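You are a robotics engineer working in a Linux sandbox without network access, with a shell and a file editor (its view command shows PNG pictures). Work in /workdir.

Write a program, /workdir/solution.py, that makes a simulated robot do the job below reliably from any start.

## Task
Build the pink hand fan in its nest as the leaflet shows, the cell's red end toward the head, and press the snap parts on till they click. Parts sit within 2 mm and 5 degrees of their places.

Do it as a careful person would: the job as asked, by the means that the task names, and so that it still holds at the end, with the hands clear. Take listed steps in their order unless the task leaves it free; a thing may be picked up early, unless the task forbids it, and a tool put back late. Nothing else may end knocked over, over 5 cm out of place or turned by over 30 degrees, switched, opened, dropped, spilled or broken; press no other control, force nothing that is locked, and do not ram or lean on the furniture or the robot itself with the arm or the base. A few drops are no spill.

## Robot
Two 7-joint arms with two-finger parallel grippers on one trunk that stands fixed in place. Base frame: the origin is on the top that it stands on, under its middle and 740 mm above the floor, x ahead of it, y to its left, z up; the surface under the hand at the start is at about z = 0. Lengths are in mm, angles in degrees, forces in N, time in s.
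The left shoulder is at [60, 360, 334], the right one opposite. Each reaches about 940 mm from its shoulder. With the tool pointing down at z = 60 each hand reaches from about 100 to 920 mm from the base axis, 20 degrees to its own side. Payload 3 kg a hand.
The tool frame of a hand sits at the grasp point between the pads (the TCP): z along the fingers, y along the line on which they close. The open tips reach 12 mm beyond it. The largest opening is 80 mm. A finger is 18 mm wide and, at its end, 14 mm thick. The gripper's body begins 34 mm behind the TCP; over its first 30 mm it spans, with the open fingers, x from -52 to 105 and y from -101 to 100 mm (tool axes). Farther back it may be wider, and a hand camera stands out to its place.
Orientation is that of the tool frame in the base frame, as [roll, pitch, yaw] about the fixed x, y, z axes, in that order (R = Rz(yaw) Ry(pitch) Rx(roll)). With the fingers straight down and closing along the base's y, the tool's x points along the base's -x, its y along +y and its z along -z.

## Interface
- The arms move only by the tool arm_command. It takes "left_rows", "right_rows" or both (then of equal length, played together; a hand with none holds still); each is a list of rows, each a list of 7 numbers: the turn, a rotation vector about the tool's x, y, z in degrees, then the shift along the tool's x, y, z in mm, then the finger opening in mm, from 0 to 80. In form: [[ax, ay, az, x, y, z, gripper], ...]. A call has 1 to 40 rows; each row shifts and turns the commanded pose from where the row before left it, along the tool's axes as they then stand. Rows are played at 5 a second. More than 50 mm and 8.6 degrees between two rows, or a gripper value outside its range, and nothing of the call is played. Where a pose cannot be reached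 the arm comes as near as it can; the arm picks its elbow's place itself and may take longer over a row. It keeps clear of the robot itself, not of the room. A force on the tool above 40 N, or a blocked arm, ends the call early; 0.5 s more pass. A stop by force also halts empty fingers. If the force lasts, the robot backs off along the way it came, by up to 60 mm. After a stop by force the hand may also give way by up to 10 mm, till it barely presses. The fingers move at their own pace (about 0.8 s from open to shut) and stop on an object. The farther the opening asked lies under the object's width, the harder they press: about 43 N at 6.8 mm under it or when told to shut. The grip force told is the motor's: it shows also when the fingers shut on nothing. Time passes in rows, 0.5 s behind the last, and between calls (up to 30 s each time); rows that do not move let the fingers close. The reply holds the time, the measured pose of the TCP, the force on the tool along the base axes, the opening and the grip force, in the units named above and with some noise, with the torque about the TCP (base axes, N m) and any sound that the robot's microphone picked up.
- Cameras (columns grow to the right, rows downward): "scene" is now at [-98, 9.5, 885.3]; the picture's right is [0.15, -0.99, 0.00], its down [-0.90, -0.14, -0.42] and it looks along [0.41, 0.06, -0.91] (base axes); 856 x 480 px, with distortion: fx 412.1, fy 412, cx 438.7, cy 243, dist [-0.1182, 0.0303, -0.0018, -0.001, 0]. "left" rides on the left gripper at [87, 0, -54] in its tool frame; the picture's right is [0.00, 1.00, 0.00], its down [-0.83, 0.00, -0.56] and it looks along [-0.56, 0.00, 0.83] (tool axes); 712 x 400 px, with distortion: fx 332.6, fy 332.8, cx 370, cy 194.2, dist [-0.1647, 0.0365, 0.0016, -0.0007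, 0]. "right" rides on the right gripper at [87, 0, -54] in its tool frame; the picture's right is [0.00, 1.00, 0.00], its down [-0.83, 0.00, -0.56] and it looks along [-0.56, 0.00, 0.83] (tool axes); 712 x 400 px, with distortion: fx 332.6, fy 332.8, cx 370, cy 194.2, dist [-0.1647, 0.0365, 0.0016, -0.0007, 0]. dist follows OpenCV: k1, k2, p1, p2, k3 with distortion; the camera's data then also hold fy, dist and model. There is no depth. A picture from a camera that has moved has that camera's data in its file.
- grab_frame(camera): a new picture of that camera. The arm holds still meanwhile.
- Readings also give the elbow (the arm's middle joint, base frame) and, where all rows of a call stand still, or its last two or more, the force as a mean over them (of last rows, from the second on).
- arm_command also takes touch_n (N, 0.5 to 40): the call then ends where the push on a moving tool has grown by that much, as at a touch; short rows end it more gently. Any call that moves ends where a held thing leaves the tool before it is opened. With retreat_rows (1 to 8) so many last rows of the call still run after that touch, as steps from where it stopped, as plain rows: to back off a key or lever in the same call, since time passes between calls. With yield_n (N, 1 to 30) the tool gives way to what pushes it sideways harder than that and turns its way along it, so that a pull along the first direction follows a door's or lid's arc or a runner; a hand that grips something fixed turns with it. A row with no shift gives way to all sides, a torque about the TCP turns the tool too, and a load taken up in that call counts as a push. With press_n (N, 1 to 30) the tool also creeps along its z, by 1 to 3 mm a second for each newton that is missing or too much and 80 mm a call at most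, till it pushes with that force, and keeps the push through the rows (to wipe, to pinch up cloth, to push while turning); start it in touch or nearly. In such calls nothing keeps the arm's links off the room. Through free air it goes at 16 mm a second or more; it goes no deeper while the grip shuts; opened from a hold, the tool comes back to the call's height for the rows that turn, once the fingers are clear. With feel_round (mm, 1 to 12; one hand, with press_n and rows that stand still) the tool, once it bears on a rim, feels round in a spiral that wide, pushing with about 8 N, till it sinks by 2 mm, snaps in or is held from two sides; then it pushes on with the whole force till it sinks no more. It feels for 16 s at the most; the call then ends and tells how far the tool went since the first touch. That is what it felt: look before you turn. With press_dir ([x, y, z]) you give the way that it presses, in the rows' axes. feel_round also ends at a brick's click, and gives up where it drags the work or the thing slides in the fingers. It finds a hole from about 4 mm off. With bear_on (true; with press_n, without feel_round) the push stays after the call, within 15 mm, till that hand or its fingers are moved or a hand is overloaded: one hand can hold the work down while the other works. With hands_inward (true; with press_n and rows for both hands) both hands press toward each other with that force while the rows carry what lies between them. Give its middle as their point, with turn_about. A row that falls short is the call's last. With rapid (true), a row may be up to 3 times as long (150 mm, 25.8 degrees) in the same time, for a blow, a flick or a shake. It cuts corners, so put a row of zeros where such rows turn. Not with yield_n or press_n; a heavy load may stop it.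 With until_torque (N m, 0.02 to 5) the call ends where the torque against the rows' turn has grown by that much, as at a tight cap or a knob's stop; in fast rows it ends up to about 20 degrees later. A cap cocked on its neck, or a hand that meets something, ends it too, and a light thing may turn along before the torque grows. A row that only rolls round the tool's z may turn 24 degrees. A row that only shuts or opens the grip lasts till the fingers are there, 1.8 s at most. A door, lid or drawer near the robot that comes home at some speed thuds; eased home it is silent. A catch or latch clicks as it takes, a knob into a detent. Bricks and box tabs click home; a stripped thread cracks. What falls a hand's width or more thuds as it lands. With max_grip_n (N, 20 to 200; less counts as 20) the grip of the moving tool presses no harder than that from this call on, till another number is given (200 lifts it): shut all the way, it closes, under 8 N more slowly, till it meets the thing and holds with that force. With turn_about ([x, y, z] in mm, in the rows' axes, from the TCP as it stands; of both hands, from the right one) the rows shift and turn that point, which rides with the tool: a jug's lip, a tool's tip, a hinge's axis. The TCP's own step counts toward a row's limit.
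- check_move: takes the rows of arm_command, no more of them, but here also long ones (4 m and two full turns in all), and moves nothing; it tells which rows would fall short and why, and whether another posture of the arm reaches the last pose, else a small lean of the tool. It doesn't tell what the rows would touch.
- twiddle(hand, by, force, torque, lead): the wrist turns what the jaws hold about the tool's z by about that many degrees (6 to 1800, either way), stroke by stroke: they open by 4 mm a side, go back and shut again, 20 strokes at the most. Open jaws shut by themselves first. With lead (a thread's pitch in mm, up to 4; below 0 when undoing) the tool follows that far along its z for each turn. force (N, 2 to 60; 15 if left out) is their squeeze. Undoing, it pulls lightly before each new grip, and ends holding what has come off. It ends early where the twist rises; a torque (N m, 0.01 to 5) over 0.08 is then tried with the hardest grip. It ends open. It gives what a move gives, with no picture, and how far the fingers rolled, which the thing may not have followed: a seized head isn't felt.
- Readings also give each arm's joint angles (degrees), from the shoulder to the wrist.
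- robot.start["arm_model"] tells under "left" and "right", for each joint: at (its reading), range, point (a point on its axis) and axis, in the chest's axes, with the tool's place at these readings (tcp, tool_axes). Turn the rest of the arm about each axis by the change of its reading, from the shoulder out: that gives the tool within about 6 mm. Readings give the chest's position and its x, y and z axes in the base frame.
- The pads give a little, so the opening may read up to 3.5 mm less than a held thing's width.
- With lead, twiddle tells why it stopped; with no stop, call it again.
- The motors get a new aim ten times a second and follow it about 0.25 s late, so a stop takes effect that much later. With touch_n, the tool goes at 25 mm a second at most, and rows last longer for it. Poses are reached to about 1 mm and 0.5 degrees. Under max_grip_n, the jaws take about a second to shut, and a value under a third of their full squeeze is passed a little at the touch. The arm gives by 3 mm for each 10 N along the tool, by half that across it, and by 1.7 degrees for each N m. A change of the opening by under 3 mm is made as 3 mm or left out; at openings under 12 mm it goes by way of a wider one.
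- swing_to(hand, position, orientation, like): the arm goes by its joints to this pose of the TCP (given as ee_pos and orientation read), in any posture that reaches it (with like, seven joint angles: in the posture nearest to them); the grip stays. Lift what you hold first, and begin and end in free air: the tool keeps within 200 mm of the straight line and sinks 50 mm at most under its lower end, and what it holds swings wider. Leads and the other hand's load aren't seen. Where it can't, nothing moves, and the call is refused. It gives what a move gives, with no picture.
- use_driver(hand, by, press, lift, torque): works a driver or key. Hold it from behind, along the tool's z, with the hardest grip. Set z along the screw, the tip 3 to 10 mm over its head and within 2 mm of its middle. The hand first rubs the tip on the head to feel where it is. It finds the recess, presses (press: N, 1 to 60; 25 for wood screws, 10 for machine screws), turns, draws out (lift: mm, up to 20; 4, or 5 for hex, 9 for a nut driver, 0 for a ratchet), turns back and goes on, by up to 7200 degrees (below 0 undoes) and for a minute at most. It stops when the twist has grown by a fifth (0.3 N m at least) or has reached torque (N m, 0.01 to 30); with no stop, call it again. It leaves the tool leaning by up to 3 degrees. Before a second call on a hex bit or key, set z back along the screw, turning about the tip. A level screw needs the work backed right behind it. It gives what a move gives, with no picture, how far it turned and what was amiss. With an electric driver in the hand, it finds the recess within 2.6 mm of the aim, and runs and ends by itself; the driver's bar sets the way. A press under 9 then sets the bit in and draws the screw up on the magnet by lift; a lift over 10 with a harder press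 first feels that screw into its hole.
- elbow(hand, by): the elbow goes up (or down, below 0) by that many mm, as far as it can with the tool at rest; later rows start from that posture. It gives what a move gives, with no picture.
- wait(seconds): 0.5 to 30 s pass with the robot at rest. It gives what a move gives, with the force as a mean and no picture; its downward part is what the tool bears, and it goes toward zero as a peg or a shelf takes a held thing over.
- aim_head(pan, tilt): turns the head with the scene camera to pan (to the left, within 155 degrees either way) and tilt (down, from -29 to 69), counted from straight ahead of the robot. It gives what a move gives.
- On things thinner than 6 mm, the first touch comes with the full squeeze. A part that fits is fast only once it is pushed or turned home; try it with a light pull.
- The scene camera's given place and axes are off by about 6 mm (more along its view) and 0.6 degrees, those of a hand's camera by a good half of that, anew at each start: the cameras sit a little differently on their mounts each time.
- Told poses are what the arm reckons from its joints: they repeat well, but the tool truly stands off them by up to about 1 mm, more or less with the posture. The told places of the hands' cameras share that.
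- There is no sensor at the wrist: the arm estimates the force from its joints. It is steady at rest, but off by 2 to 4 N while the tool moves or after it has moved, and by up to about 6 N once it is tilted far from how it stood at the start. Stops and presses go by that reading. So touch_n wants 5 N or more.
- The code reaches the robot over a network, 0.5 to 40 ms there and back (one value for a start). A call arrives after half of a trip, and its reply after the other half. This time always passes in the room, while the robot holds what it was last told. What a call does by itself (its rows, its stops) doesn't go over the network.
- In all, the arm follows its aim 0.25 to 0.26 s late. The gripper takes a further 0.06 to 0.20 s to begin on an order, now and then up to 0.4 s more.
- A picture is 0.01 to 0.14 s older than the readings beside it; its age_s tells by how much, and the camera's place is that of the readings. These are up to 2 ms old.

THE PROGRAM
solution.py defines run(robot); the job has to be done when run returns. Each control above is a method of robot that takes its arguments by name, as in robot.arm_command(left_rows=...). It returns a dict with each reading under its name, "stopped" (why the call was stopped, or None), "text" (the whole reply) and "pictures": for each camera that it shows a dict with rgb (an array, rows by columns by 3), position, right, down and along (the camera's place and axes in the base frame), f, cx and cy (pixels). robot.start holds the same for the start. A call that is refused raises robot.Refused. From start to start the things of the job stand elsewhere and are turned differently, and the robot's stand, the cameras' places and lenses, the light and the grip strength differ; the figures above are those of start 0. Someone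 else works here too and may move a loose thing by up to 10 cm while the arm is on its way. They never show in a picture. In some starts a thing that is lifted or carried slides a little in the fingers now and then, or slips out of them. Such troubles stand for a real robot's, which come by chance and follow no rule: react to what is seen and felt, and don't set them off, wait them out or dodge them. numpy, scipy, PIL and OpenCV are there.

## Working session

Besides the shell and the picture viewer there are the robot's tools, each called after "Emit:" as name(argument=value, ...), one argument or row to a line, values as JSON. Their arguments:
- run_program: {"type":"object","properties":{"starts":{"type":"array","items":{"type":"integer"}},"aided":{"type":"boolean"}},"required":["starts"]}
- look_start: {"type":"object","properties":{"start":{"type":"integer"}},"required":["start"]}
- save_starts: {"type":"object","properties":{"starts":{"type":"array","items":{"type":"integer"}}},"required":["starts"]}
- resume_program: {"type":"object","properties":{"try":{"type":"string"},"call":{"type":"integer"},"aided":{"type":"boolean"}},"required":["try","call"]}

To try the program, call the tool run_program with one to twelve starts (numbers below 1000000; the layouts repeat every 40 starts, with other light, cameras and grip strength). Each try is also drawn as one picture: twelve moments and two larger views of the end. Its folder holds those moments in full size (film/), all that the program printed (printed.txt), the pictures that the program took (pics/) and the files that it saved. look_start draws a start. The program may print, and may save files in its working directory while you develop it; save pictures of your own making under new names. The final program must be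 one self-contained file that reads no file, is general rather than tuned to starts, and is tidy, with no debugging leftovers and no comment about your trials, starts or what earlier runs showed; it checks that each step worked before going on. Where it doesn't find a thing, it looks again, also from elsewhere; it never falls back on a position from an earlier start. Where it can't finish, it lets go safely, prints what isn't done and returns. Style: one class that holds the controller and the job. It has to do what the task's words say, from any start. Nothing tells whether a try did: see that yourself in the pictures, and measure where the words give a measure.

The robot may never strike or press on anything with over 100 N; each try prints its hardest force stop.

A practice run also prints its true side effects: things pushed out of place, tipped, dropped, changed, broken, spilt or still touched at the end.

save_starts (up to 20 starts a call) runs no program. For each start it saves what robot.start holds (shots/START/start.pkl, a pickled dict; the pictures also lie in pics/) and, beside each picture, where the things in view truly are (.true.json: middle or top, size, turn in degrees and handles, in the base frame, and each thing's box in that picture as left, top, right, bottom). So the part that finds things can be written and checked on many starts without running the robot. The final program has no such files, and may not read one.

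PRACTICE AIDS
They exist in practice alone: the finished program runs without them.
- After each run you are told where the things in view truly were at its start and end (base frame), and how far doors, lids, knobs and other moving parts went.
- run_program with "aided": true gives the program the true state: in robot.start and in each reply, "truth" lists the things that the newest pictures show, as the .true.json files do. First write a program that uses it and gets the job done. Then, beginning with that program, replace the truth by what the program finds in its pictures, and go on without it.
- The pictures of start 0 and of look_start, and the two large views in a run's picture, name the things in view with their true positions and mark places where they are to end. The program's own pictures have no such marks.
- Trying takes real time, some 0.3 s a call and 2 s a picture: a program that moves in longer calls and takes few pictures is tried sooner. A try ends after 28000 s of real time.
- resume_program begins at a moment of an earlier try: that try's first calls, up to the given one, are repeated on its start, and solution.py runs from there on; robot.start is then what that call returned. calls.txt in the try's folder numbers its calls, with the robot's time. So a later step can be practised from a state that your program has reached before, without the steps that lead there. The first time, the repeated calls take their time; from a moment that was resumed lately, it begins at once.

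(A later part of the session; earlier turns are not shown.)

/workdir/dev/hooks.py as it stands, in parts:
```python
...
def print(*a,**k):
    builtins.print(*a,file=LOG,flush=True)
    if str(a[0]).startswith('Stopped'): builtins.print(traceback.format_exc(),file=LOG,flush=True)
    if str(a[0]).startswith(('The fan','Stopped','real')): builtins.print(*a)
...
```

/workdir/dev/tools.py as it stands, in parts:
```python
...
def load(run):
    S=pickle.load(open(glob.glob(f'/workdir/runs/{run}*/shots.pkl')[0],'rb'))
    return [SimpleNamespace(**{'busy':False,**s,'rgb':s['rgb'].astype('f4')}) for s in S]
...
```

View /tmp/verify_044.png

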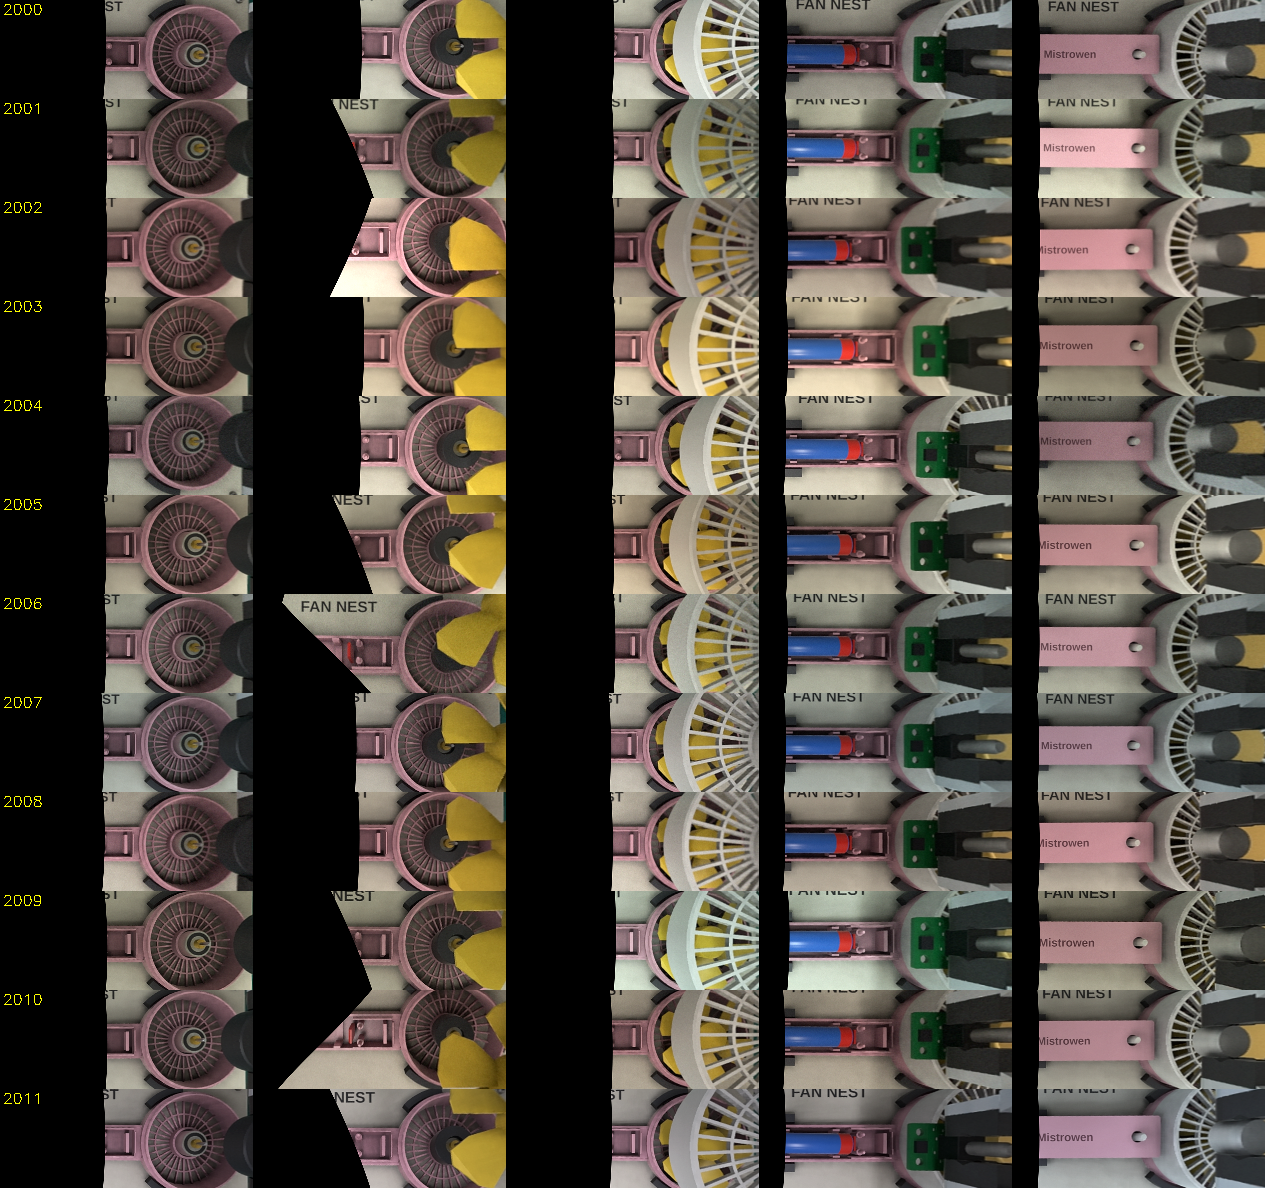

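Emit:
run_program(
  starts=[2012,2013,2014,2015,2016,2017,2018,2019,2020,2021,2022,2023],
)

```text
start 2012: the program ran to its end; ended at 467 s after 397 calls; force stops 0; side effects: none; picture: runs/045_start2012/film.png
truly, at the start (base frame, mm): fan back shell middle [364.0, 71.0, 10.0], turned -107.0 degrees; small fan motor middle [459.0, -219.0, 13.0], turned 113.0 degrees; switch board middle [487.0, -373.0, 10.0], turned 88.0 degrees; motor clamp ring middle [276.0, -334.0, 5.0], turned -137.0 degrees; six-bladed rotor middle [570.0, -372.0, 7.0], turned -121.0 degrees; front guard middle [407.0, 220.0, 16.0], turned -97.0 degrees; guard badge middle [416.0, -363.0, 5.0], turned 106.0 degrees; rechargeable cell middle [104.0, -165.0, 9.0], turned -29.0 degrees; handle shell middle [233.0, 255.0, 9.0], turned 73.0 degrees; push button middle [315.0, -434.0, 5.0], turned 48.0 degrees; hand fan leaflet middle [627.0, -70.0, 133.0], turned -90.0 degrees; unfinished fan middle [381.0, -563.0, 34.0], turned -93.0 degrees; unfinished fan middle [466.0, -648.0, 34.0], turned -87.0 degrees
truly, at the end (base frame, mm): fan back shell middle [353.0, -70.0, 20.0], turned -90.0 degrees; six-bladed rotor middle [414.0, -70.0, 37.0], turned -149.0 degrees; front guard middle [413.0, -70.0, 40.0], turned -137.0 degrees; guard badge middle [413.0, -70.0, 53.0], turned 146.0 degrees; rechargeable cell middle [287.0, -70.0, 25.0], turned -90.0 degrees; handle shell middle [305.0, -70.0, 29.0], turned -90.0 degrees; push button middle [345.0, -71.0, 43.0], turned -12.0 degrees
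The fan is built.

start 2013: the program ran to its end; ended at 598 s after 472 calls; force stops 0; side effects: none; picture: runs/045_start2013/film.png
truly, at the start (base frame, mm): fan back shell middle [289.0, 215.0, 10.0], turned -111.0 degrees; small fan motor middle [79.0, -145.0, 13.0], turned 157.0 degrees; switch board middle [331.0, 90.0, 20.0], turned 162.0 degrees; motor clamp ring middle [226.0, -241.0, 5.0], turned 166.0 degrees; six-bladed rotor middle [471.0, -288.0, 7.0], turned -75.0 degrees; front guard middle [266.0, 426.0, 16.0], turned -166.0 degrees; guard badge middle [424.0, -169.0, 5.0], turned -58.0 degrees; rechargeable cell middle [311.0, 11.0, 19.0], turned 10.0 degrees; handle shell middle [531.0, 375.0, 9.0], turned -129.0 degrees; push button middle [186.0, 103.0, 5.0], turned 53.0 degrees; hand fan leaflet middle [608.0, 31.0, 133.0], turned -87.0 degrees; cell rest middle [288.0, -135.0, 9.0], turned -90.0 degrees
truly, at the end (base frame, mm): fan back shell middle [354.0, 30.0, 20.0], turned -90.0 degrees; six-bladed rotor middle [414.0, 30.0, 37.0], turned -89.0 degrees; front guard middle [414.0, 30.0, 40.0], turned 137.0 degrees; guard badge middle [414.0, 30.0, 53.0], turned -38.0 degrees; rechargeable cell middle [288.0, 30.0, 25.0], turned -90.0 degrees; handle shell middle [305.0, 30.0, 29.0], turned -90.0 degrees; push button middle [346.0, 30.0, 43.0], turned -28.0 degrees
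The fan is built.

start 2014: the program ran to its end; ended at 606 s after 495 calls; force stops 0; side effects: none; picture: runs/045_start2014/film.png
truly, at the start (base frame, mm): fan back shell middle [373.0, 150.0, 10.0], turned -90.0 degrees; small fan motor middle [165.0, -224.0, 13.0], turned -13.0 degrees; switch board middle [392.0, -140.0, 20.0], turned 140.0 degrees; motor clamp ring middle [389.0, -141.0, 5.0], turned -117.0 degrees; six-bladed rotor middle [541.0, -281.0, 7.0], turned -175.0 degrees; front guard middle [447.0, 413.0, 16.0], turned -136.0 degrees; guard badge middle [307.0, -354.0, 5.0], turned 10.0 degrees; rechargeable cell middle [304.0, -91.0, 12.0], turned -13.0 degrees; handle shell middle [175.0, 218.0, 9.0], turned -121.0 degrees; push button middle [130.0, -93.0, 5.0], turned -148.0 degrees; hand fan leaflet middle [609.0, 53.0, 133.0], turned -86.0 degrees; unfinished fan middle [381.0, -463.0, 34.0], turned -93.0 degrees; unfinished fan middle [466.0, -547.0, 34.0], turned -87.0 degrees; cell rest middle [292.0, -149.0, 9.0], turned -103.0 degrees; unfinished fan middle [291.0, -549.0, 34.0], turned -85.0 degrees; unfinished fan middle [466.0, -628.0, 34.0], turned -92.0 degrees
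truly, at the end (base frame, mm): fan back shell middle [353.0, 30.0, 20.0], turned -90.0 degrees; switch board middle [342.0, 30.0, 34.0], turned -90.0 degrees; motor clamp ring middle [413.0, 30.0, 24.0], turned -56.0 degrees; six-bladed rotor middle [413.0, 30.0, 37.0], turned -150.0 degrees; front guard middle [413.0, 30.0, 40.0], turned -136.0 degrees; guard badge middle [413.0, 30.0, 53.0], turned 50.0 degrees; handle shell middle [305.0, 30.0, 29.0], turned -90.0 degrees; push button middle [346.0, 30.0, 43.0], turned -74.0 degrees
The fan is built.

start 2015: the program ran to its end; ended at 586 s after 472 calls; force stops 0; side effects: none; picture: runs/045_start2015/film.png
truly, at the start (base frame, mm): fan back shell middle [354.0, 202.0, 10.0], turned -72.0 degrees; small fan motor middle [177.0, -11.0, 13.0], turned -102.0 degrees; switch board middle [474.0, -227.0, 10.0], turned 118.0 degrees; motor clamp ring middle [498.0, -296.0, 5.0], turned 95.0 degrees; six-bladed rotor middle [127.0, -233.0, 7.0], turned 5.0 degrees; front guard middle [590.0, 398.0, 16.0], turned -133.0 degrees; guard badge middle [359.0, -223.0, 5.0], turned -113.0 degrees; rechargeable cell middle [410.0, 44.0, 19.0], turned 96.0 degrees; handle shell middle [375.0, 362.0, 9.0], turned -180.0 degrees; push button middle [452.0, -114.0, 5.0], turned -137.0 degrees; hand fan leaflet middle [607.0, 40.0, 133.0], turned -86.0 degrees; unfinished fan middle [381.0, -463.0, 34.0], turned -93.0 degrees; unfinished fan middle [466.0, -547.0, 34.0], turned -87.0 degrees; cell rest middle [288.0, -135.0, 9.0], turned -90.0 degrees
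truly, at the end (base frame, mm): fan back shell middle [353.0, 31.0, 20.0], turned -90.0 degrees; switch board middle [342.0, 31.0, 34.0], turned -89.0 degrees; motor clamp ring middle [413.0, 31.0, 24.0], turned 135.0 degrees; six-bladed rotor middle [414.0, 31.0, 37.0], turned 149.0 degrees; front guard middle [413.0, 31.0, 40.0], turned -169.0 degrees; guard badge middle [413.0, 31.0, 53.0], turned -93.0 degrees; handle shell middle [305.0, 30.0, 29.0], turned -89.0 degrees; push button middle [346.0, 31.0, 43.0], turned -116.0 degrees
The fan is built.

start 2016: the program ran to its end; ended at 503 s after 411 calls; force stops 0; side effects: none; picture: runs/045_start2016/film.png
truly, at the start (base frame, mm): fan back shell middle [362.0, 55.0, 10.0], turned -96.0 degrees; small fan motor middle [311.0, -335.0, 13.0], turned -90.0 degrees; switch board middle [200.0, -8.0, 10.0], turned 129.0 degrees; motor clamp ring middle [92.0, -185.0, 5.0], turned -179.0 degrees; six-bladed rotor middle [361.0, -415.0, 7.0], turned -96.0 degrees; front guard middle [432.0, 252.0, 16.0], turned -131.0 degrees; guard badge middle [487.0, -323.0, 5.0], turned -94.0 degrees; rechargeable cell middle [423.0, -217.0, 9.0], turned -126.0 degrees; handle shell middle [188.0, 200.0, 9.0], turned -168.0 degrees; push button middle [180.0, -89.0, 5.0], turned -146.0 degrees; hand fan leaflet middle [627.0, -70.0, 133.0], turned -90.0 degrees; unfinished fan middle [381.0, -563.0, 34.0], turned -93.0 degrees; cell rest middle [288.0, -235.0, 9.0], turned -90.0 degrees; unfinished fan middle [466.0, -647.0, 34.0], turned -87.0 degrees; unfinished fan middle [291.0, -649.0, 34.0], turned -85.0 degrees
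truly, at the end (base frame, mm): fan back shell middle [353.0, -70.0, 20.0], turned -90.0 degrees; switch board middle [341.0, -71.0, 34.0], turned -90.0 degrees; motor clamp ring middle [413.0, -70.0, 24.0], turned -55.0 degrees; six-bladed rotor middle [412.0, -70.0, 37.0], turned -29.0 degrees; front guard middle [413.0, -70.0, 40.0], turned -151.0 degrees; guard badge middle [413.0, -70.0, 53.0], turned -94.0 degrees; handle shell middle [304.0, -70.0, 29.0], turned -90.0 degrees; push button middle [345.0, -71.0, 43.0], turned -66.0 degrees
The fan is built.

start 2017: the program ran to its end; ended at 649 s after 503 calls; force stops 1, the hardest at 59 N; side effects: none; picture: runs/045_start2017/film.png
truly, at the start (base frame, mm): fan back shell middle [227.0, 223.0, 10.0], turned -76.0 degrees; small fan motor middle [59.0, -153.0, 13.0], turned -37.0 degrees; switch board middle [165.0, 26.0, 16.0], turned 167.0 degrees; motor clamp ring middle [379.0, -70.0, 5.0], turned -111.0 degrees; six-bladed rotor middle [322.0, -209.0, 7.0], turned -51.0 degrees; front guard middle [487.0, 422.0, 16.0], turned 112.0 degrees; guard badge middle [56.0, -237.0, 5.0], turned -179.0 degrees; rechargeable cell middle [312.0, 78.0, 19.0], turned -74.0 degrees; handle shell middle [307.0, 403.0, 9.0], turned -171.0 degrees; push button middle [408.0, -338.0, 5.0], turned 129.0 degrees; hand fan leaflet middle [557.0, 77.0, 133.0], turned -88.0 degrees; cell rest middle [238.0, -85.0, 9.0], turned -90.0 degrees; unfinished fan middle [331.0, -413.0, 34.0], turned -93.0 degrees
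truly, at the end (base frame, mm): fan back shell middle [303.0, 79.0, 20.0], turned -90.0 degrees; six-bladed rotor middle [363.0, 79.0, 37.0], turned -30.0 degrees; front guard middle [363.0, 79.0, 40.0], turned 52.0 degrees; guard badge middle [363.0, 79.0, 53.0], turned -74.0 degrees; rechargeable cell middle [237.0, 80.0, 24.0], turned -90.0 degrees; handle shell middle [255.0, 79.0, 29.0], turned -90.0 degrees; push button middle [295.0, 79.0, 43.0], turned -151.0 degrees
The fan is built.

start 2018: the program ran to its end; ended at 245 s after 154 calls; force stops 0; side effects: none; picture: runs/045_start2018/film.png
truly, at the start (base frame, mm): fan back shell middle [513.0, 301.0, 10.0], turned 26.0 degrees; small fan motor middle [415.0, -170.0, 13.0], turned -100.0 degrees; switch board middle [310.0, -355.0, 10.0], turned -134.0 degrees; six-bladed rotor middle [499.0, -385.0, 7.0], turned 152.0 degrees; front guard middle [315.0, 312.0, 16.0], turned -98.0 degrees; guard badge middle [424.0, -279.0, 5.0], turned 8.0 degrees; rechargeable cell middle [322.0, -446.0, 9.0], turned -16.0 degrees; handle shell middle [155.0, -123.0, 9.0], turned -170.0 degrees; push button middle [410.0, -392.0, 5.0], turned 124.0 degrees; hand fan leaflet middle [627.0, -70.0, 133.0], turned -90.0 degrees; unfinished fan middle [381.0, -563.0, 34.0], turned -93.0 degrees; unfinished fan middle [466.0, -647.0, 34.0], turned -87.0 degrees; unfinished fan middle [291.0, -649.0, 34.0], turned -85.0 degrees; unfinished fan middle [466.0, -728.0, 34.0], turned -92.0 degrees; unfinished fan middle [291.0, -722.0, 34.0], turned -94.0 degrees; cell rest middle [288.0, -235.0, 9.0], turned -90.0 degrees
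truly, at the end (base frame, mm): fan back shell middle [353.0, -70.0, 20.0], turned -90.0 degrees; small fan motor middle [413.0, -69.0, 25.0], turned -40.0 degrees; switch board middle [310.0, -355.0, 10.0], turned -134.0 degrees; six-bladed rotor middle [499.0, -385.0, 7.0], turned 152.0 degrees; front guard middle [315.0, 312.0, 16.0], turned -98.0 degrees; guard badge middle [424.0, -279.0, 5.0], turned 8.0 degrees; rechargeable cell middle [322.0, -446.0, 9.0], turned -16.0 degrees; handle shell middle [155.0, -123.0, 9.0], turned -170.0 degrees; push button middle [410.0, -392.0, 5.0], turned 124.0 degrees
Stopped: the clamp ring can't be reached. Not fitted: clamp ring, rotor, front guard, badge, cell, switch board, handle shell, push button.

start 2019: the program ran to its end; ended at 570 s after 478 calls; force stops 0; side effects: none; picture: runs/045_start2019/film.png
truly, at the start (base frame, mm): fan back shell middle [356.0, 191.0, 10.0], turned -90.0 degrees; small fan motor middle [196.0, 54.0, 13.0], turned 171.0 degrees; switch board middle [387.0, -139.0, 13.0], turned -71.0 degrees; motor clamp ring middle [244.0, -352.0, 5.0], turned 130.0 degrees; six-bladed rotor middle [433.0, -346.0, 7.0], turned 17.0 degrees; front guard middle [604.0, 365.0, 16.0], turned -96.0 degrees; guard badge middle [227.0, -164.0, 5.0], turned -111.0 degrees; rechargeable cell middle [262.0, -21.0, 19.0], turned -140.0 degrees; handle shell middle [420.0, 353.0, 9.0], turned 22.0 degrees; push button middle [466.0, -183.0, 5.0], turned 17.0 degrees; hand fan leaflet middle [598.0, -32.0, 133.0], turned -89.0 degrees; cell rest middle [327.0, -116.0, 9.0], turned -91.0 degrees; unfinished fan middle [381.0, -463.0, 34.0], turned -93.0 degrees; unfinished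 fan middle [466.0, -547.0, 34.0], turned -87.0 degrees
truly, at the end (base frame, mm): fan back shell middle [354.0, 29.0, 20.0], turned -90.0 degrees; switch board middle [341.0, 30.0, 34.0], turned -90.0 degrees; motor clamp ring middle [414.0, 29.0, 24.0], turned -101.0 degrees; six-bladed rotor middle [414.0, 29.0, 37.0], turned 29.0 degrees; front guard middle [414.0, 29.0, 40.0], turned -97.0 degrees; guard badge middle [414.0, 29.0, 53.0], turned -91.0 degrees; handle shell middle [305.0, 29.0, 29.0], turned -90.0 degrees; push button middle [345.0, 30.0, 43.0], turned 13.0 degrees
The fan is built.

start 2020: the program ran to its end; ended at 664 s after 497 calls; force stops 0; side effects: none; picture: runs/045_start2020/film.png
truly, at the start (base frame, mm): fan back shell middle [320.0, 152.0, 10.0], turned -94.0 degrees; small fan motor middle [118.0, -174.0, 13.0], turned -112.0 degrees; switch board middle [345.0, -116.0, 10.0], turned 83.0 degrees; motor clamp ring middle [380.0, -180.0, 5.0], turned 97.0 degrees; six-bladed rotor middle [335.0, -390.0, 7.0], turned 110.0 degrees; front guard middle [381.0, 350.0, 16.0], turned -14.0 degrees; guard badge middle [519.0, -299.0, 5.0], turned 118.0 degrees; rechargeable cell middle [385.0, -249.0, 9.0], turned -27.0 degrees; handle shell middle [189.0, 291.0, 9.0], turned 180.0 degrees; push button middle [152.0, -297.0, 5.0], turned -110.0 degrees; hand fan leaflet middle [577.0, -20.0, 133.0], turned -90.0 degrees; unfinished fan middle [331.0, -513.0, 34.0], turned -93.0 degrees; unfinished fan middle [416.0, -598.0, 34.0], turned -87.0 degrees
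truly, at the end (base frame, mm): fan back shell middle [303.0, -20.0, 20.0], turned -90.0 degrees; switch board middle [291.0, -19.0, 34.0], turned -91.0 degrees; motor clamp ring middle [363.0, -20.0, 24.0], turned 116.0 degrees; six-bladed rotor middle [363.0, -20.0, 37.0], turned 150.0 degrees; front guard middle [363.0, -20.0, 40.0], turned -55.0 degrees; guard badge middle [363.0, -20.0, 53.0], turned 37.0 degrees; handle shell middle [255.0, -20.0, 29.0], turned -90.0 degrees; push button middle [295.0, -20.0, 43.0], turned -15.0 degrees
The fan is built.

start 2021: the program ran to its end; ended at 705 s after 506 calls; force stops 0; side effects: none; picture: runs/045_start2021/film.png
truly, at the start (base frame, mm): fan back shell middle [313.0, 530.0, 10.0], turned -92.0 degrees; small fan motor middle [340.0, 49.0, 13.0], turned 12.0 degrees; switch board middle [280.0, 407.0, 17.0], turned 138.0 degrees; motor clamp ring middle [63.0, 83.0, 5.0], turned 58.0 degrees; six-bladed rotor middle [566.0, 45.0, 7.0], turned 160.0 degrees; front guard middle [449.0, 702.0, 16.0], turned -92.0 degrees; guard badge middle [123.0, 170.0, 5.0], turned -30.0 degrees; rechargeable cell middle [137.0, 492.0, 9.0], turned 134.0 degrees; handle shell middle [177.0, 657.0, 9.0], turned 142.0 degrees; push button middle [133.0, 70.0, 5.0], turned -47.0 degrees; hand fan leaflet middle [618.0, 351.0, 133.0], turned -89.0 degrees; cell rest middle [288.0, 165.0, 9.0], turned -90.0 degrees; unfinished fan middle [381.0, -163.0, 34.0], turned -93.0 degrees; unfinished fan middle [466.0, -248.0, 34.0], turned -87.0 degrees
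truly, at the end (base frame, mm): fan back shell middle [354.0, 330.0, 20.0], turned -90.0 degrees; switch board middle [342.0, 331.0, 34.0], turned -89.0 degrees; six-bladed rotor middle [413.0, 330.0, 37.0], turned -152.0 degrees; front guard middle [414.0, 330.0, 40.0], turned -131.0 degrees; guard badge middle [414.0, 330.0, 53.0], turned -113.0 degrees; rechargeable cell middle [288.0, 330.0, 24.0], turned -90.0 degrees; handle shell middle [305.0, 330.0, 29.0], turned -90.0 degrees; push button middle [346.0, 331.0, 43.0], turned -127.0 degrees
The fan is built.

start 2022: the program ran to its end; ended at 491 s after 386 calls; force stops 0; side effects: none; picture: runs/045_start2022/film.png
truly, at the start (base frame, mm): fan back shell middle [380.0, 176.0, 10.0], turned -84.0 degrees; small fan motor middle [194.0, -6.0, 13.0], turned 111.0 degrees; switch board middle [341.0, -333.0, 10.0], turned 46.0 degrees; motor clamp ring middle [156.0, -156.0, 5.0], turned 75.0 degrees; six-bladed rotor middle [474.0, -228.0, 7.0], turned -79.0 degrees; front guard middle [241.0, 363.0, 16.0], turned -143.0 degrees; guard badge middle [298.0, -341.0, 5.0], turned 56.0 degrees; rechargeable cell middle [426.0, -112.0, 9.0], turned 109.0 degrees; handle shell middle [176.0, 179.0, 9.0], turned -7.0 degrees; push button middle [296.0, -64.0, 5.0], turned 166.0 degrees; hand fan leaflet middle [617.0, 68.0, 133.0], turned -89.0 degrees; unfinished fan middle [381.0, -463.0, 34.0], turned -93.0 degrees; unfinished fan middle [466.0, -548.0, 34.0], turned -87.0 degrees; cell rest middle [288.0, -135.0, 9.0], turned -90.0 degrees; unfinished fan middle [291.0, -549.0, 34.0], turned -85.0 degrees; unfinished fan middle [466.0, -628.0, 34.0], turned -92.0 degrees
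truly, at the end (base frame, mm): fan back shell middle [354.0, 30.0, 20.0], turned -90.0 degrees; switch board middle [341.0, 30.0, 34.0], turned -90.0 degrees; six-bladed rotor middle [414.0, 29.0, 37.0], turned -90.0 degrees; front guard middle [414.0, 30.0, 40.0], turned 77.0 degrees; guard badge middle [414.0, 30.0, 53.0], turned 76.0 degrees; rechargeable cell middle [288.0, 29.0, 25.0], turned -90.0 degrees; handle shell middle [305.0, 30.0, 29.0], turned -90.0 degrees; push button middle [345.0, 30.0, 43.0], turned 85.0 degrees
The fan is built.

start 2023: the program ran to its end; ended at 650 s after 509 calls; force stops 0; side effects: none; picture: runs/045_start2023/film.png
truly, at the start (base frame, mm): fan back shell middle [343.0, 254.0, 10.0], turned -79.0 degrees; small fan motor middle [414.0, -82.0, 13.0], turned -99.0 degrees; switch board middle [241.0, -218.0, 20.0], turned -56.0 degrees; motor clamp ring middle [445.0, -195.0, 5.0], turned -29.0 degrees; six-bladed rotor middle [583.0, -264.0, 7.0], turned 99.0 degrees; front guard middle [453.0, 451.0, 16.0], turned 21.0 degrees; guard badge middle [245.0, -203.0, 5.0], turned 89.0 degrees; rechargeable cell middle [166.0, -64.0, 9.0], turned 141.0 degrees; handle shell middle [259.0, 397.0, 9.0], turned 0.0 degrees; push button middle [141.0, -145.0, 5.0], turned -125.0 degrees; hand fan leaflet middle [595.0, 46.0, 133.0], turned -91.0 degrees; unfinished fan middle [381.0, -413.0, 34.0], turned -93.0 degrees; cell rest middle [288.0, -85.0, 9.0], turned -90.0 degrees; unfinished fan middle [466.0, -498.0, 34.0], turned -87.0 degrees
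truly, at the end (base frame, mm): fan back shell middle [354.0, 80.0, 20.0], turned -90.0 degrees; switch board middle [341.0, 80.0, 34.0], turned -90.0 degrees; motor clamp ring middle [414.0, 80.0, 24.0], turned -9.0 degrees; six-bladed rotor middle [413.0, 80.0, 37.0], turned 92.0 degrees; front guard middle [414.0, 80.0, 40.0], turned 1.0 degrees; guard badge middle [414.0, 80.0, 53.0], turned 129.0 degrees; handle shell middle [305.0, 80.0, 29.0], turned -90.0 degrees; push button middle [345.0, 80.0, 43.0], turned -77.0 degrees
The fan is built.
```

View /workdir/runs/045_start2018/film.png

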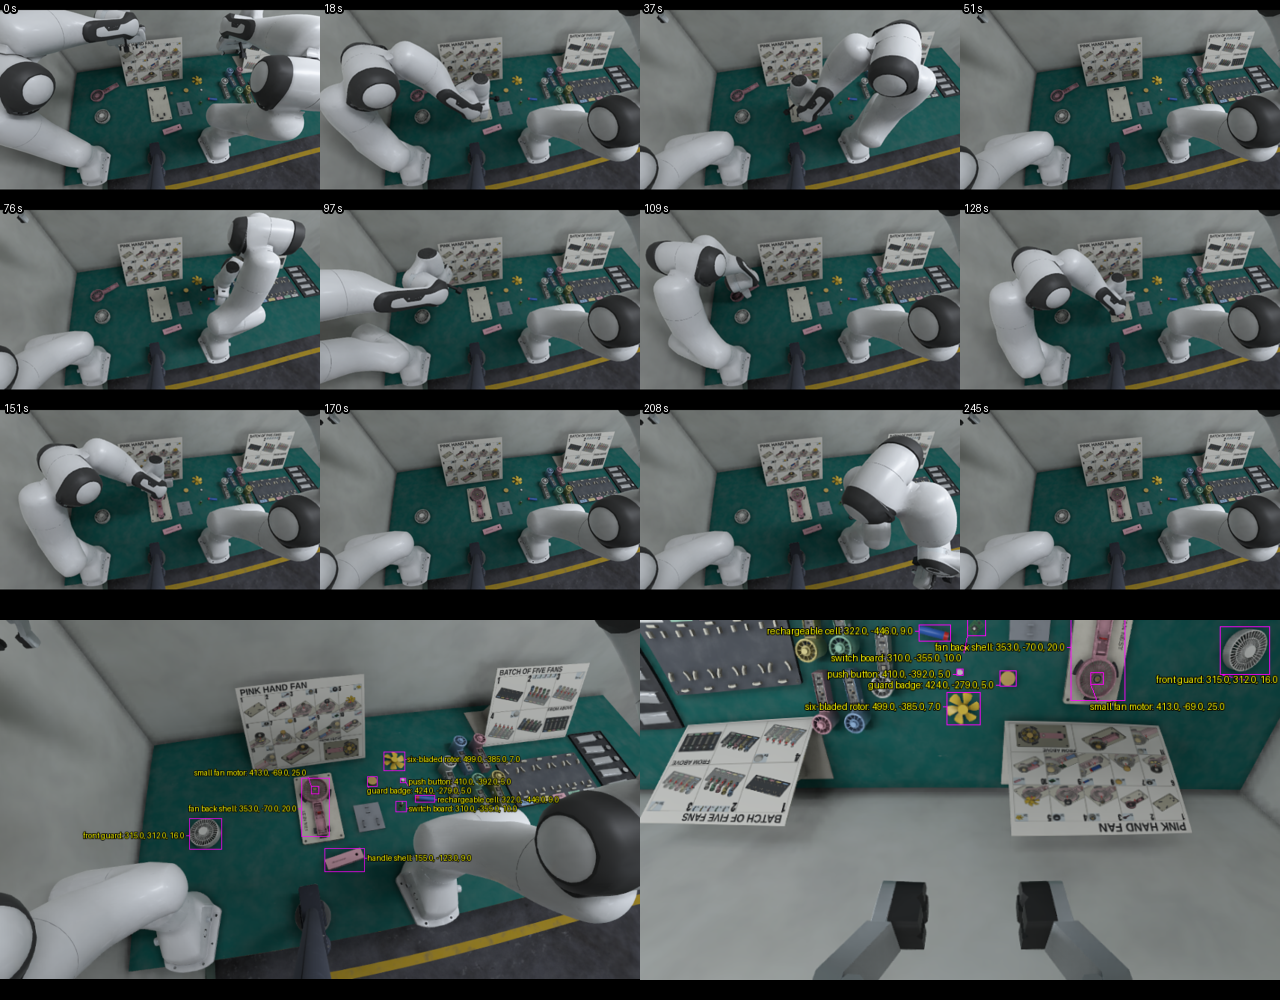

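```bash
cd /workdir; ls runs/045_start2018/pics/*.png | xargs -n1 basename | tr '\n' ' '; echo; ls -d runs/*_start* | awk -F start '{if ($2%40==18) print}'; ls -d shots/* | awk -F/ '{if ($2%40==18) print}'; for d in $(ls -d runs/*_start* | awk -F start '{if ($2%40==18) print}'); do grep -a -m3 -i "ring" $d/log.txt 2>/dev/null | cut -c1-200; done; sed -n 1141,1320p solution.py
```

```text
000_left.png 000_right.png 000_scene.png 005_left.png 009_left.png 012_left.png 016_left.png 019_left.png 026_right.png 029_right.png 033_right.png 037_right.png 041_right.png 045_scene.png 050_right.png 055_right.png 067_left.png 075_left.png 085_left.png 094_left.png 116_left.png 125_left.png 131_left.png 148_scene.png 154_right.png 160_right.png 165_right.png 170_right.png 175_right.png 180_right.png 
runs/024_start58
runs/032_start218
runs/041_start1018
runs/042_start1018
runs/045_start2018
shots/18
shots/58
===== clamp ring 115 173.6
 search clamp ring
 grip clamp ring ('right', 634, 'aside', 49, -16, 42, 'drawn', [-22, 8, 6, 165, -1, 49, 1]) 2.0
===== clamp ring 116 170.6
 search clamp ring
 grip clamp ring ('right', 631, 'aside', 49, -16, 42, 'drawn', '', '', [-22, 8, 6, 165, -1, 49, 1]) 2.9
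===== clamp ring 150 240.9
 search clamp ring
 grip clamp ring ('right', 631, 'aside', 49, -16, 42, 'drawn', '', '', [-22, 8, 6, 165, -1, 49, 1]) 2.6
===== clamp ring 122 184.0
 search clamp ring
 fit clamp ring [ -92.59 -442.36    9.01] -7 tilt 30 0.6 47
            self.nest = self.nest_for[side] = nest @ nudge(numbers[6:12])

    # ------------------------------------------------------------ finding the parts

    def carve(self, view):
        """Adds what a view shows of bare mat and known things to the map of where nothing unknown stands."""
        points = map_points(0)
        colours, seen = top_view(view, points)
        if view.camera in SIDES:
            seen &= norm(points - view.pose[:3, 3], axis=-1) < 3 * view.pose[2, 3]
        self.flat |= seen & (is_mat(colours) | silhouette(view.pose[:3, 3], self.known_bodies(), 12))
        unknown = cv2.morphologyEx((~self.flat).astype(np.uint8), cv2.MORPH_OPEN, np.ones((5, 5)))
        self.clutter = CELL * cv2.distanceTransform(1 - unknown, cv2.DIST_L2, 5)

    def note_parts(self, view, names, near, radius):
        """Enters the things that a view shows by their colours."""
        view = SimpleNamespace(**vars(view))
        leaflet = posed(inv(view.pose) @ self.leaflet, [solid(tent(8))])
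        if (unit(leaflet[0].corners)[:, 2] > 0.5).all():
            view.covers = view.covers + leaflet
        for name in names:
            taken = [] if name in PARTS and PARTS[name].rides else self.known_bodies()
            centre = np.concatenate([body.corners for body in MODELS[name]]).mean(0) * (1, 1, 0) + (0, 0, 2)
            missed = [place for other, place in self.misled if other == name]
            options = [(score * 0.6 ** sum(norm(place - pose[:3, 3]) < 25 for place in missed), pose)
                       for score, pose in spot(view, name, near, radius)
                       if clearance(placed(pose, centre)[None], 0.0, taken + self.room)[0] > 0]
            score, pose = max(options, key=lambda option: option[0], default=(0, None))
            if score > (PARTS[name].least if name in PARTS else 0.6):
                self.places[name] = pose

    def survey(self):
        """Looks over the table with both arms parked, and starts a new list and map of what lies on it."""
        for side in SIDES:
            self.park(side)
        view = self.snap("scene")
        seen = self.find_nest(view, self.nest[:3, 3], 50)
        if seen is not None and self.nest_for:
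            self.mount["scene"] = self.mount["scene"] @ inv(view.pose) @ self.nest @ inv(seen) @ view.pose
        view = self.view_of("scene", self.state["pictures"]["scene"])
        self.find_room(view)
        self.places, self.flat = {}, footprints() | silhouette((0, 0, 1e6), self.room[len(ROBOT_BODY):], 14)
        wanted = ["back shell", "front guard", "rotor", "badge", "handle shell", "cell rest", "clamp ring", "motor",
                  "push button", "cell", "switch board"]
        self.note_parts(view, [name for name in wanted if name not in self.built], placed(self.nest, (-110, 0, 0)), 520)
        self.carve(view)

    def unseen_round(self, point, radius):
        """The places of the table near a point that no view has shown to be bare."""
        hidden = map_points(0)[self.clutter == 0]
        return hidden[norm(hidden - point, axis=1) < radius]

    def scan(self, point):
        """Enters the parts and the bare mat that a hand's camera sees round a point. Returns its view, or None."""
        view = self.look_down_on(point, (300, 220))
        if view:
            self.note_parts(view, [name for name in PARTS if name not in [*self.places, *self.built]], point, 260)
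            self.carve(view)
        return view

    def search(self, name):
        """Looks for a part that is not on the list: with the scene camera, then from above with the hands."""
        self.survey()
        missed = [place for other, place in self.misled if other == name]
        first = missed[:2] + [placed(self.nest, (-60, 0, 0))] * (name in self.slipped)
        spots = [placed(self.nest, (x, y, 0)) for x in (-330, -130, 60, 230) for y in (-380, -150, 150, 380)
                 if x < 100 or abs(y) > 200]
        while name not in self.places and spots:
            point = first.pop(0) if first else spots.pop(np.argmax([len(self.unseen_round(at, 130)) for at in spots]))
            view = self.scan(point)
            fit = self.identify(view, name, shift(*point), 200) if view and name not in self.places else None
            if fit and fit.share > 0.7 and all(norm(place - fit.pose[:3, 3]) > 25 for place in missed):
                self.places[name] = fit.pose
                self.carve(view)
        if name not in self.places and missed:
            self.misled = [entry for entry in self.misled if entry[0] != name]
            self.survey()
        return name in self.places

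    def fit_part(self, view, name, guess):
        """Fits a part's edges from a rough pose: flat on the mat or, if that suits them better, raised or leaning."""
        model, yaw = MODELS[name], 6 if name in TURNS else 0.01
        alike = {"handle shell": 180, "switch board": 90}.get(name, 360)
        guesses = [guess @ shift(yaw=angle) for angle in range(0, 360, alike)]
        flat = max((fit_pose([view], model, shift(*start[:2, 3], 0, yaw_of(start)), [5, 5, 0.02, 0.01, 0.01, yaw],
                             (*first, 5, 3, 2.5)) for start in guesses for first in ((8,), (20, 12, 8))),
                   key=lambda fit: fit.count)
        if flat.share > 0.5 and not (PARTS[name].rides or name in self.slipped or guess[2, 3] > 2):
            return flat
        toward = (view.pose[:3, 3] - guess[:3, 3]) / view.pose[2, 3]
        leans = [np.eye(4), turn(1, 18), turn(1, -18)] + [turn(0, 18), turn(0, -18)] * (name != "cell")
        spread = [5, 5, 5, 0.01 if name == "cell" else 10, 10, yaw]
        free = max((fit_pose([view], model, shift(*toward * rise) @ start @ lean, spread, (12, 8, 5, 3, 2.5, 2.5))
                    for start in (flat.pose, *guesses) for rise in (0, 10) for lean in leans),
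                   key=lambda fit: fit.count)
        askew = free.pose[2, 3] > 2 or tilt_of(free.pose) > 6
        return free if askew and free.count > 1.1 * flat.count else flat

    def fit_toppled(self, view, name, guess):
        """The fit of a part that lies on its side or upside down near a rough pose, or None if it looks upright."""
        model, mark = TOPPLES[name].model, TOPPLES[name].mark
        camera, middle, fits = view.pose[:3, 3], model[0].corners.mean(0), []
        ray, floor = placed(guess, middle) - camera, guess[2, 3] - grounded(guess, model)[2, 3]
        for rest in TOPPLES[name].rests:
            rest = shift(*-placed(rest, middle)[:2]) @ rest
            point = camera + ray * (floor + placed(rest, middle)[2] - camera[2]) / ray[2]
            same = PARTS[name].round and abs(rest[2, 2]) > 0.99
            for yaw in yaw_of(guess) + np.arange(0, 360, 360 if same else 30):
                fits.append(fit_pose([view], posed(rest, model), shift(*point[:2], floor, yaw),
                                     [5, 5, 3 if floor > 2 else 0.6, 0.01, 0.01, 15], (14, 8, 5, 3, 2.5)))
                fits[-1].pose = fits[-1].pose @ rest
        best = max(fits, key=lambda fit: fit.count * fit.share ** (1 if name == "motor" else 2))
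        best.share /= TOPPLES[name].plain
        if mark:
            normal, sight = unit(mark.corners.mean(0) - middle), unit(placed(best.pose, middle) - camera)
            ways = best.pose, best.pose @ shift(z=2 * middle[2]) @ turn(0, 180)
            shown, hidden = sorted(ways, key=lambda pose: pose[:3, :3] @ normal @ sight)
            if abs(best.pose[:3, 2] @ sight) > 0.45:
                best.pose = shown if shows(view, *posed(inv(view.pose) @ shown, [mark])) > 0.25 else hidden
            elif is_toppled(guess):
                best.pose = max(ways, key=lambda pose: pose[:3, 2] @ guess[:3, 2])
        return best if is_toppled(best.pose) and best.share > 0.5 else None

    def depth_in_plate(self, name, pose, height):
        """How far the point at some height under a part's middle lies inside the nest's plate."""
        point = placed(pose, (PARTS[name].main.x, 0, 0)) + (0, 0, height)
        return -clearance(point[None], 0.0, posed(self.nest, NEST[:1]))[0]

    def identify(self, view, name, believed, radius):
        """The best fit of a part's edges at its likely places round a pose, or None.

        A part that has slipped from a hand is also sought on top of the nest and the fan, and toppled.
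        """
        fit = self.fit_toppled(view, name, believed) if is_toppled(believed) else None
        if fit and fit.share > 0.6:
            return fit
        leads = spot(view, name, believed[:3, 3] * (1, 1, 0), radius, 2)
        for height in range(10, 51, 8) if name in self.slipped else ():
            leads += [lead for lead in spot(view, name, placed(self.nest, (-60, 0, height)), 130, 1)
                      if self.depth_in_plate(name, lead[1], 5 - height) > -10]
        if name in self.slipped & set(TOPPLES) and TOPPLES[name].look:
            leads += match(view, TOPPLES[name].look, believed[:3, 3] * (1, 1, 0), radius, [0], 2)
        leads.sort(key=lambda lead: -lead[0])
        close = sum(score > 0.85 * leads[0][0] for score, _ in leads[:3])
        hunch = match(view, LOOKS[name], believed[:3, 3], 2, [yaw_of(believed)])
        rated = []
        for group in (leads[:close] + hunch, leads[close:3]):
            for score, guess in (lead for lead in group if lead[0] > 0.5 * PARTS[name].least):
                fit = self.fit_part(view, name, guess)
                toppled = self.fit_toppled(view, name, guess) if name in self.slipped & set(TOPPLES) else None
                fit = toppled if toppled and (tilt_of(fit.pose) < 1 or toppled.share > fit.share - 0.25) else fit
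                if fit.share > 0.4 and fit.count > 20 and self.depth_in_plate(name, fit.pose, 2.5) < 1:
                    if fit.share > 0.75:
                        return fit
                    rated.append((score * fit.share ** 2, fit))
            if rated:
                return max(rated, key=lambda option: option[0])[1]
        return None

    def examine(self, view, name):
        """Measures a part, and the things round it, in a hand's view. A part that isn't there leaves the list.

        Tells whether the measure is sure: a good fit, or one that bears out what was believed.
        """
        believed = self.places.pop(name)
        for other, pose in self.places.items():
            if tilt_of(pose) < 1 and in_sight(view, placed(inv(view.pose), pose[:3, 3]), 20):
                fit = fit_pose([view], MODELS[other], pose, [4, 4, 0.02, 0.01, 0.01, 3 if other in TURNS else 0.01])
                if fit.share > 0.6 and fit.count > 25:
                    self.places[other] = fit.pose
        fit, steady = self.identify(view, name, believed, 130), False
        if fit:
            change = inv(believed) @ fit.pose
            turned = abs(wrapped(yaw_of(change), 360 if name == "handle shell" else TURNS.get(name, (1,))[0]))
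            steady = norm(change[:3, 3]) < 3.5 and max(turned, tilt_of(change)) < 6
        if steady or (fit and fit.share > 0.5):
            self.places[name] = fit.pose
        else:
            self.misled.append((name, believed[:3, 3]))
        self.carve(view)
```

```bash
cd /workdir; python - <<'E'
import cv2,numpy as np,json
d='runs/045_start2018/pics/'
N=['050_right','055_right','154_right','160_right','165_right','170_right','175_right','180_right']
im=[]
for n in N:
    a=cv2.imread(d+n+'.png'); c=json.load(open(d+n+'.json')); cv2.putText(a,n+str(c['position']),(4,16),0,.55,(0,255,255),1); im.append(a); print(n,c['position'],c['along'])
cv2.imwrite('/tmp/a.png',np.vstack([np.hstack(im[i:i+2]) for i in range(0,8,2)]))
E
for r in 024_start58 042_start1018; do echo $r; grep -a -A14 "===== clamp ring" runs/$r/log.txt | cut -c1-200; done; tail -42 runs/045_start2018/calls.txt | tr '\n' ';'
```

```text
050_right [312.7, -453.1, 147.2] [0.0479, 0.0953, -0.9943]
055_right [345.9, -363.0, 121.8] [-0.1485, -0.5381, -0.8296]
154_right [102.7, -649.9, 180.5] [0.0008, 0.5629, -0.8265]
160_right [-208.2, -431.3, 170.4] [0.561, 0.0005, -0.8279]
165_right [-235.0, -614.9, 246.3] [0.4015, 0.395, -0.8263]
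170_right [-194.4, -489.0, 160.8] [0.561, 0.0017, -0.8278]
175_right [-240.9, -617.1, 246.6] [0.3968, 0.4014, -0.8255]
180_right [-213.1, -483.7, 183.8] [0.5628, 0.0024, -0.8266]
024_start58
===== clamp ring 115 173.6
 search clamp ring
survey 117 guard(320,315) rotor(496,-381) badge(420,-277) shell(156,-121) rest(288,-233) button(408,-389) cell(320,-443) board(312,-355)
 search -> True
 grip clamp ring ('right', 634, 'aside', 49, -16, 42, 'drawn', [-22, 8, 6, 165, -1, 49, 1]) 2.0
 fit clamp ring [ 194.79 -398.69    3.97] 0 tilt 2 0.88 106
 grip clamp ring ('right', 613, 'aside', 49, -16, 42, '', [-24, 7, 7, 165, -1, 50, 1]) 2.3
 take True 132 31.8 30.8
 handy? clamp ring [ 388. -445.] 45 ('right', 59, np.True_)
 lower 5.0 [[-0.4, -0.3, -0.0], [0.3, -0.2, 0.3], [-0.3, -0.2, 13.0]] [-0.3  2.9  2. ] 138
 aside clamp ring True [ 387.31 -444.82   44.76]
 grip clamp ring ('right', 73, 'direct', 49, 45, 0, '', [-15, 6, 1, 166, 0, 8, -59]) 0.5
 fit clamp ring [ 386.6  -445.48    0.  ] 0 tilt 0 0.8 96
 grip clamp ring ('right', 53, 'direct', 49, 40, 0, '', [-14, 6, -1, 166, 0, 8, -55]) 0.4
 gripped [ 0.01 -0.05  0.01  0.  ] ('TRUE', [0.2, 0.6, 8.6], 0, -75)
042_start1018
===== clamp ring 122 184.0
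 search clamp ring
survey 124 guard(315,310) rotor(499,-386) badge(423,-278) shell(155,-122) rest(289,-236) button(409,-392) cell(321,-448) board(313,-358)
  route right [ 103. -564.  128.] 3 0 0.3
 fit clamp ring [ -92.59 -442.36    9.01] -7 tilt 30 0.6 47
 fit clamp ring [ -65.85 -635.94   -2.06] 0 tilt 20 0.11 13
  route right [141.  22. 194.] 3 0 0.2
 fit clamp ring [-21.43  55.95  16.37] -2 tilt 66 0.74 55
 fit clamp ring [ 3.77 53.38 11.5 ] 0 tilt 49 0.57 42
 search -> True
 grip clamp ring None 0.1
 fit clamp ring [ 14.18 -62.71   1.26] 2 tilt 34 0.29 35
 fit clamp ring [-43.86  26.68   3.42] 1 tilt 46 0.48 58
 fit clamp ring [-20.86  46.41  30.03] 1 tilt 41 0.22 27
 unsure clamp ring False
112 156.3 s arm_command;113 157.4 s arm_command;114 159.9 s arm_command;115 160.6 s arm_command;116 161.3 s arm_command;117 162.0 s arm_command;118 162.7 s arm_command;119 163.4 s arm_command;120 165.2 s arm_command;121 166.8 s arm_command;122 169.7 s swing_to;123 169.7 s grab_frame;124 176.5 s swing_to;125 178.2 s swing_to;126 182.5 s swing_to;127 183.5 s wait;128 183.5 s grab_frame;129 189.1 s swing_to;130 191.8 s swing_to;131 196.7 s swing_to;132 197.7 s wait;133 197.7 s grab_frame;134 204.7 s swing_to;135 206.8 s swing_to;136 207.8 s wait;137 207.8 s grab_frame;138 210.6 s swing_to;139 214.5 s swing_to;140 216.1 s swing_to;141 217.1 s wait;142 217.1 s grab_frame;143 222.8 s swing_to;144 224.6 s swing_to;145 225.6 s wait;146 225.7 s grab_frame;147 226.9 s swing_to;148 233.5 s swing_to;149 234.5 s wait;150 234.5 s grab_frame;151 239.4 s swing_to;152 241.9 s swing_to;153 244.5 s swing_to;
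```

View /tmp/a.png

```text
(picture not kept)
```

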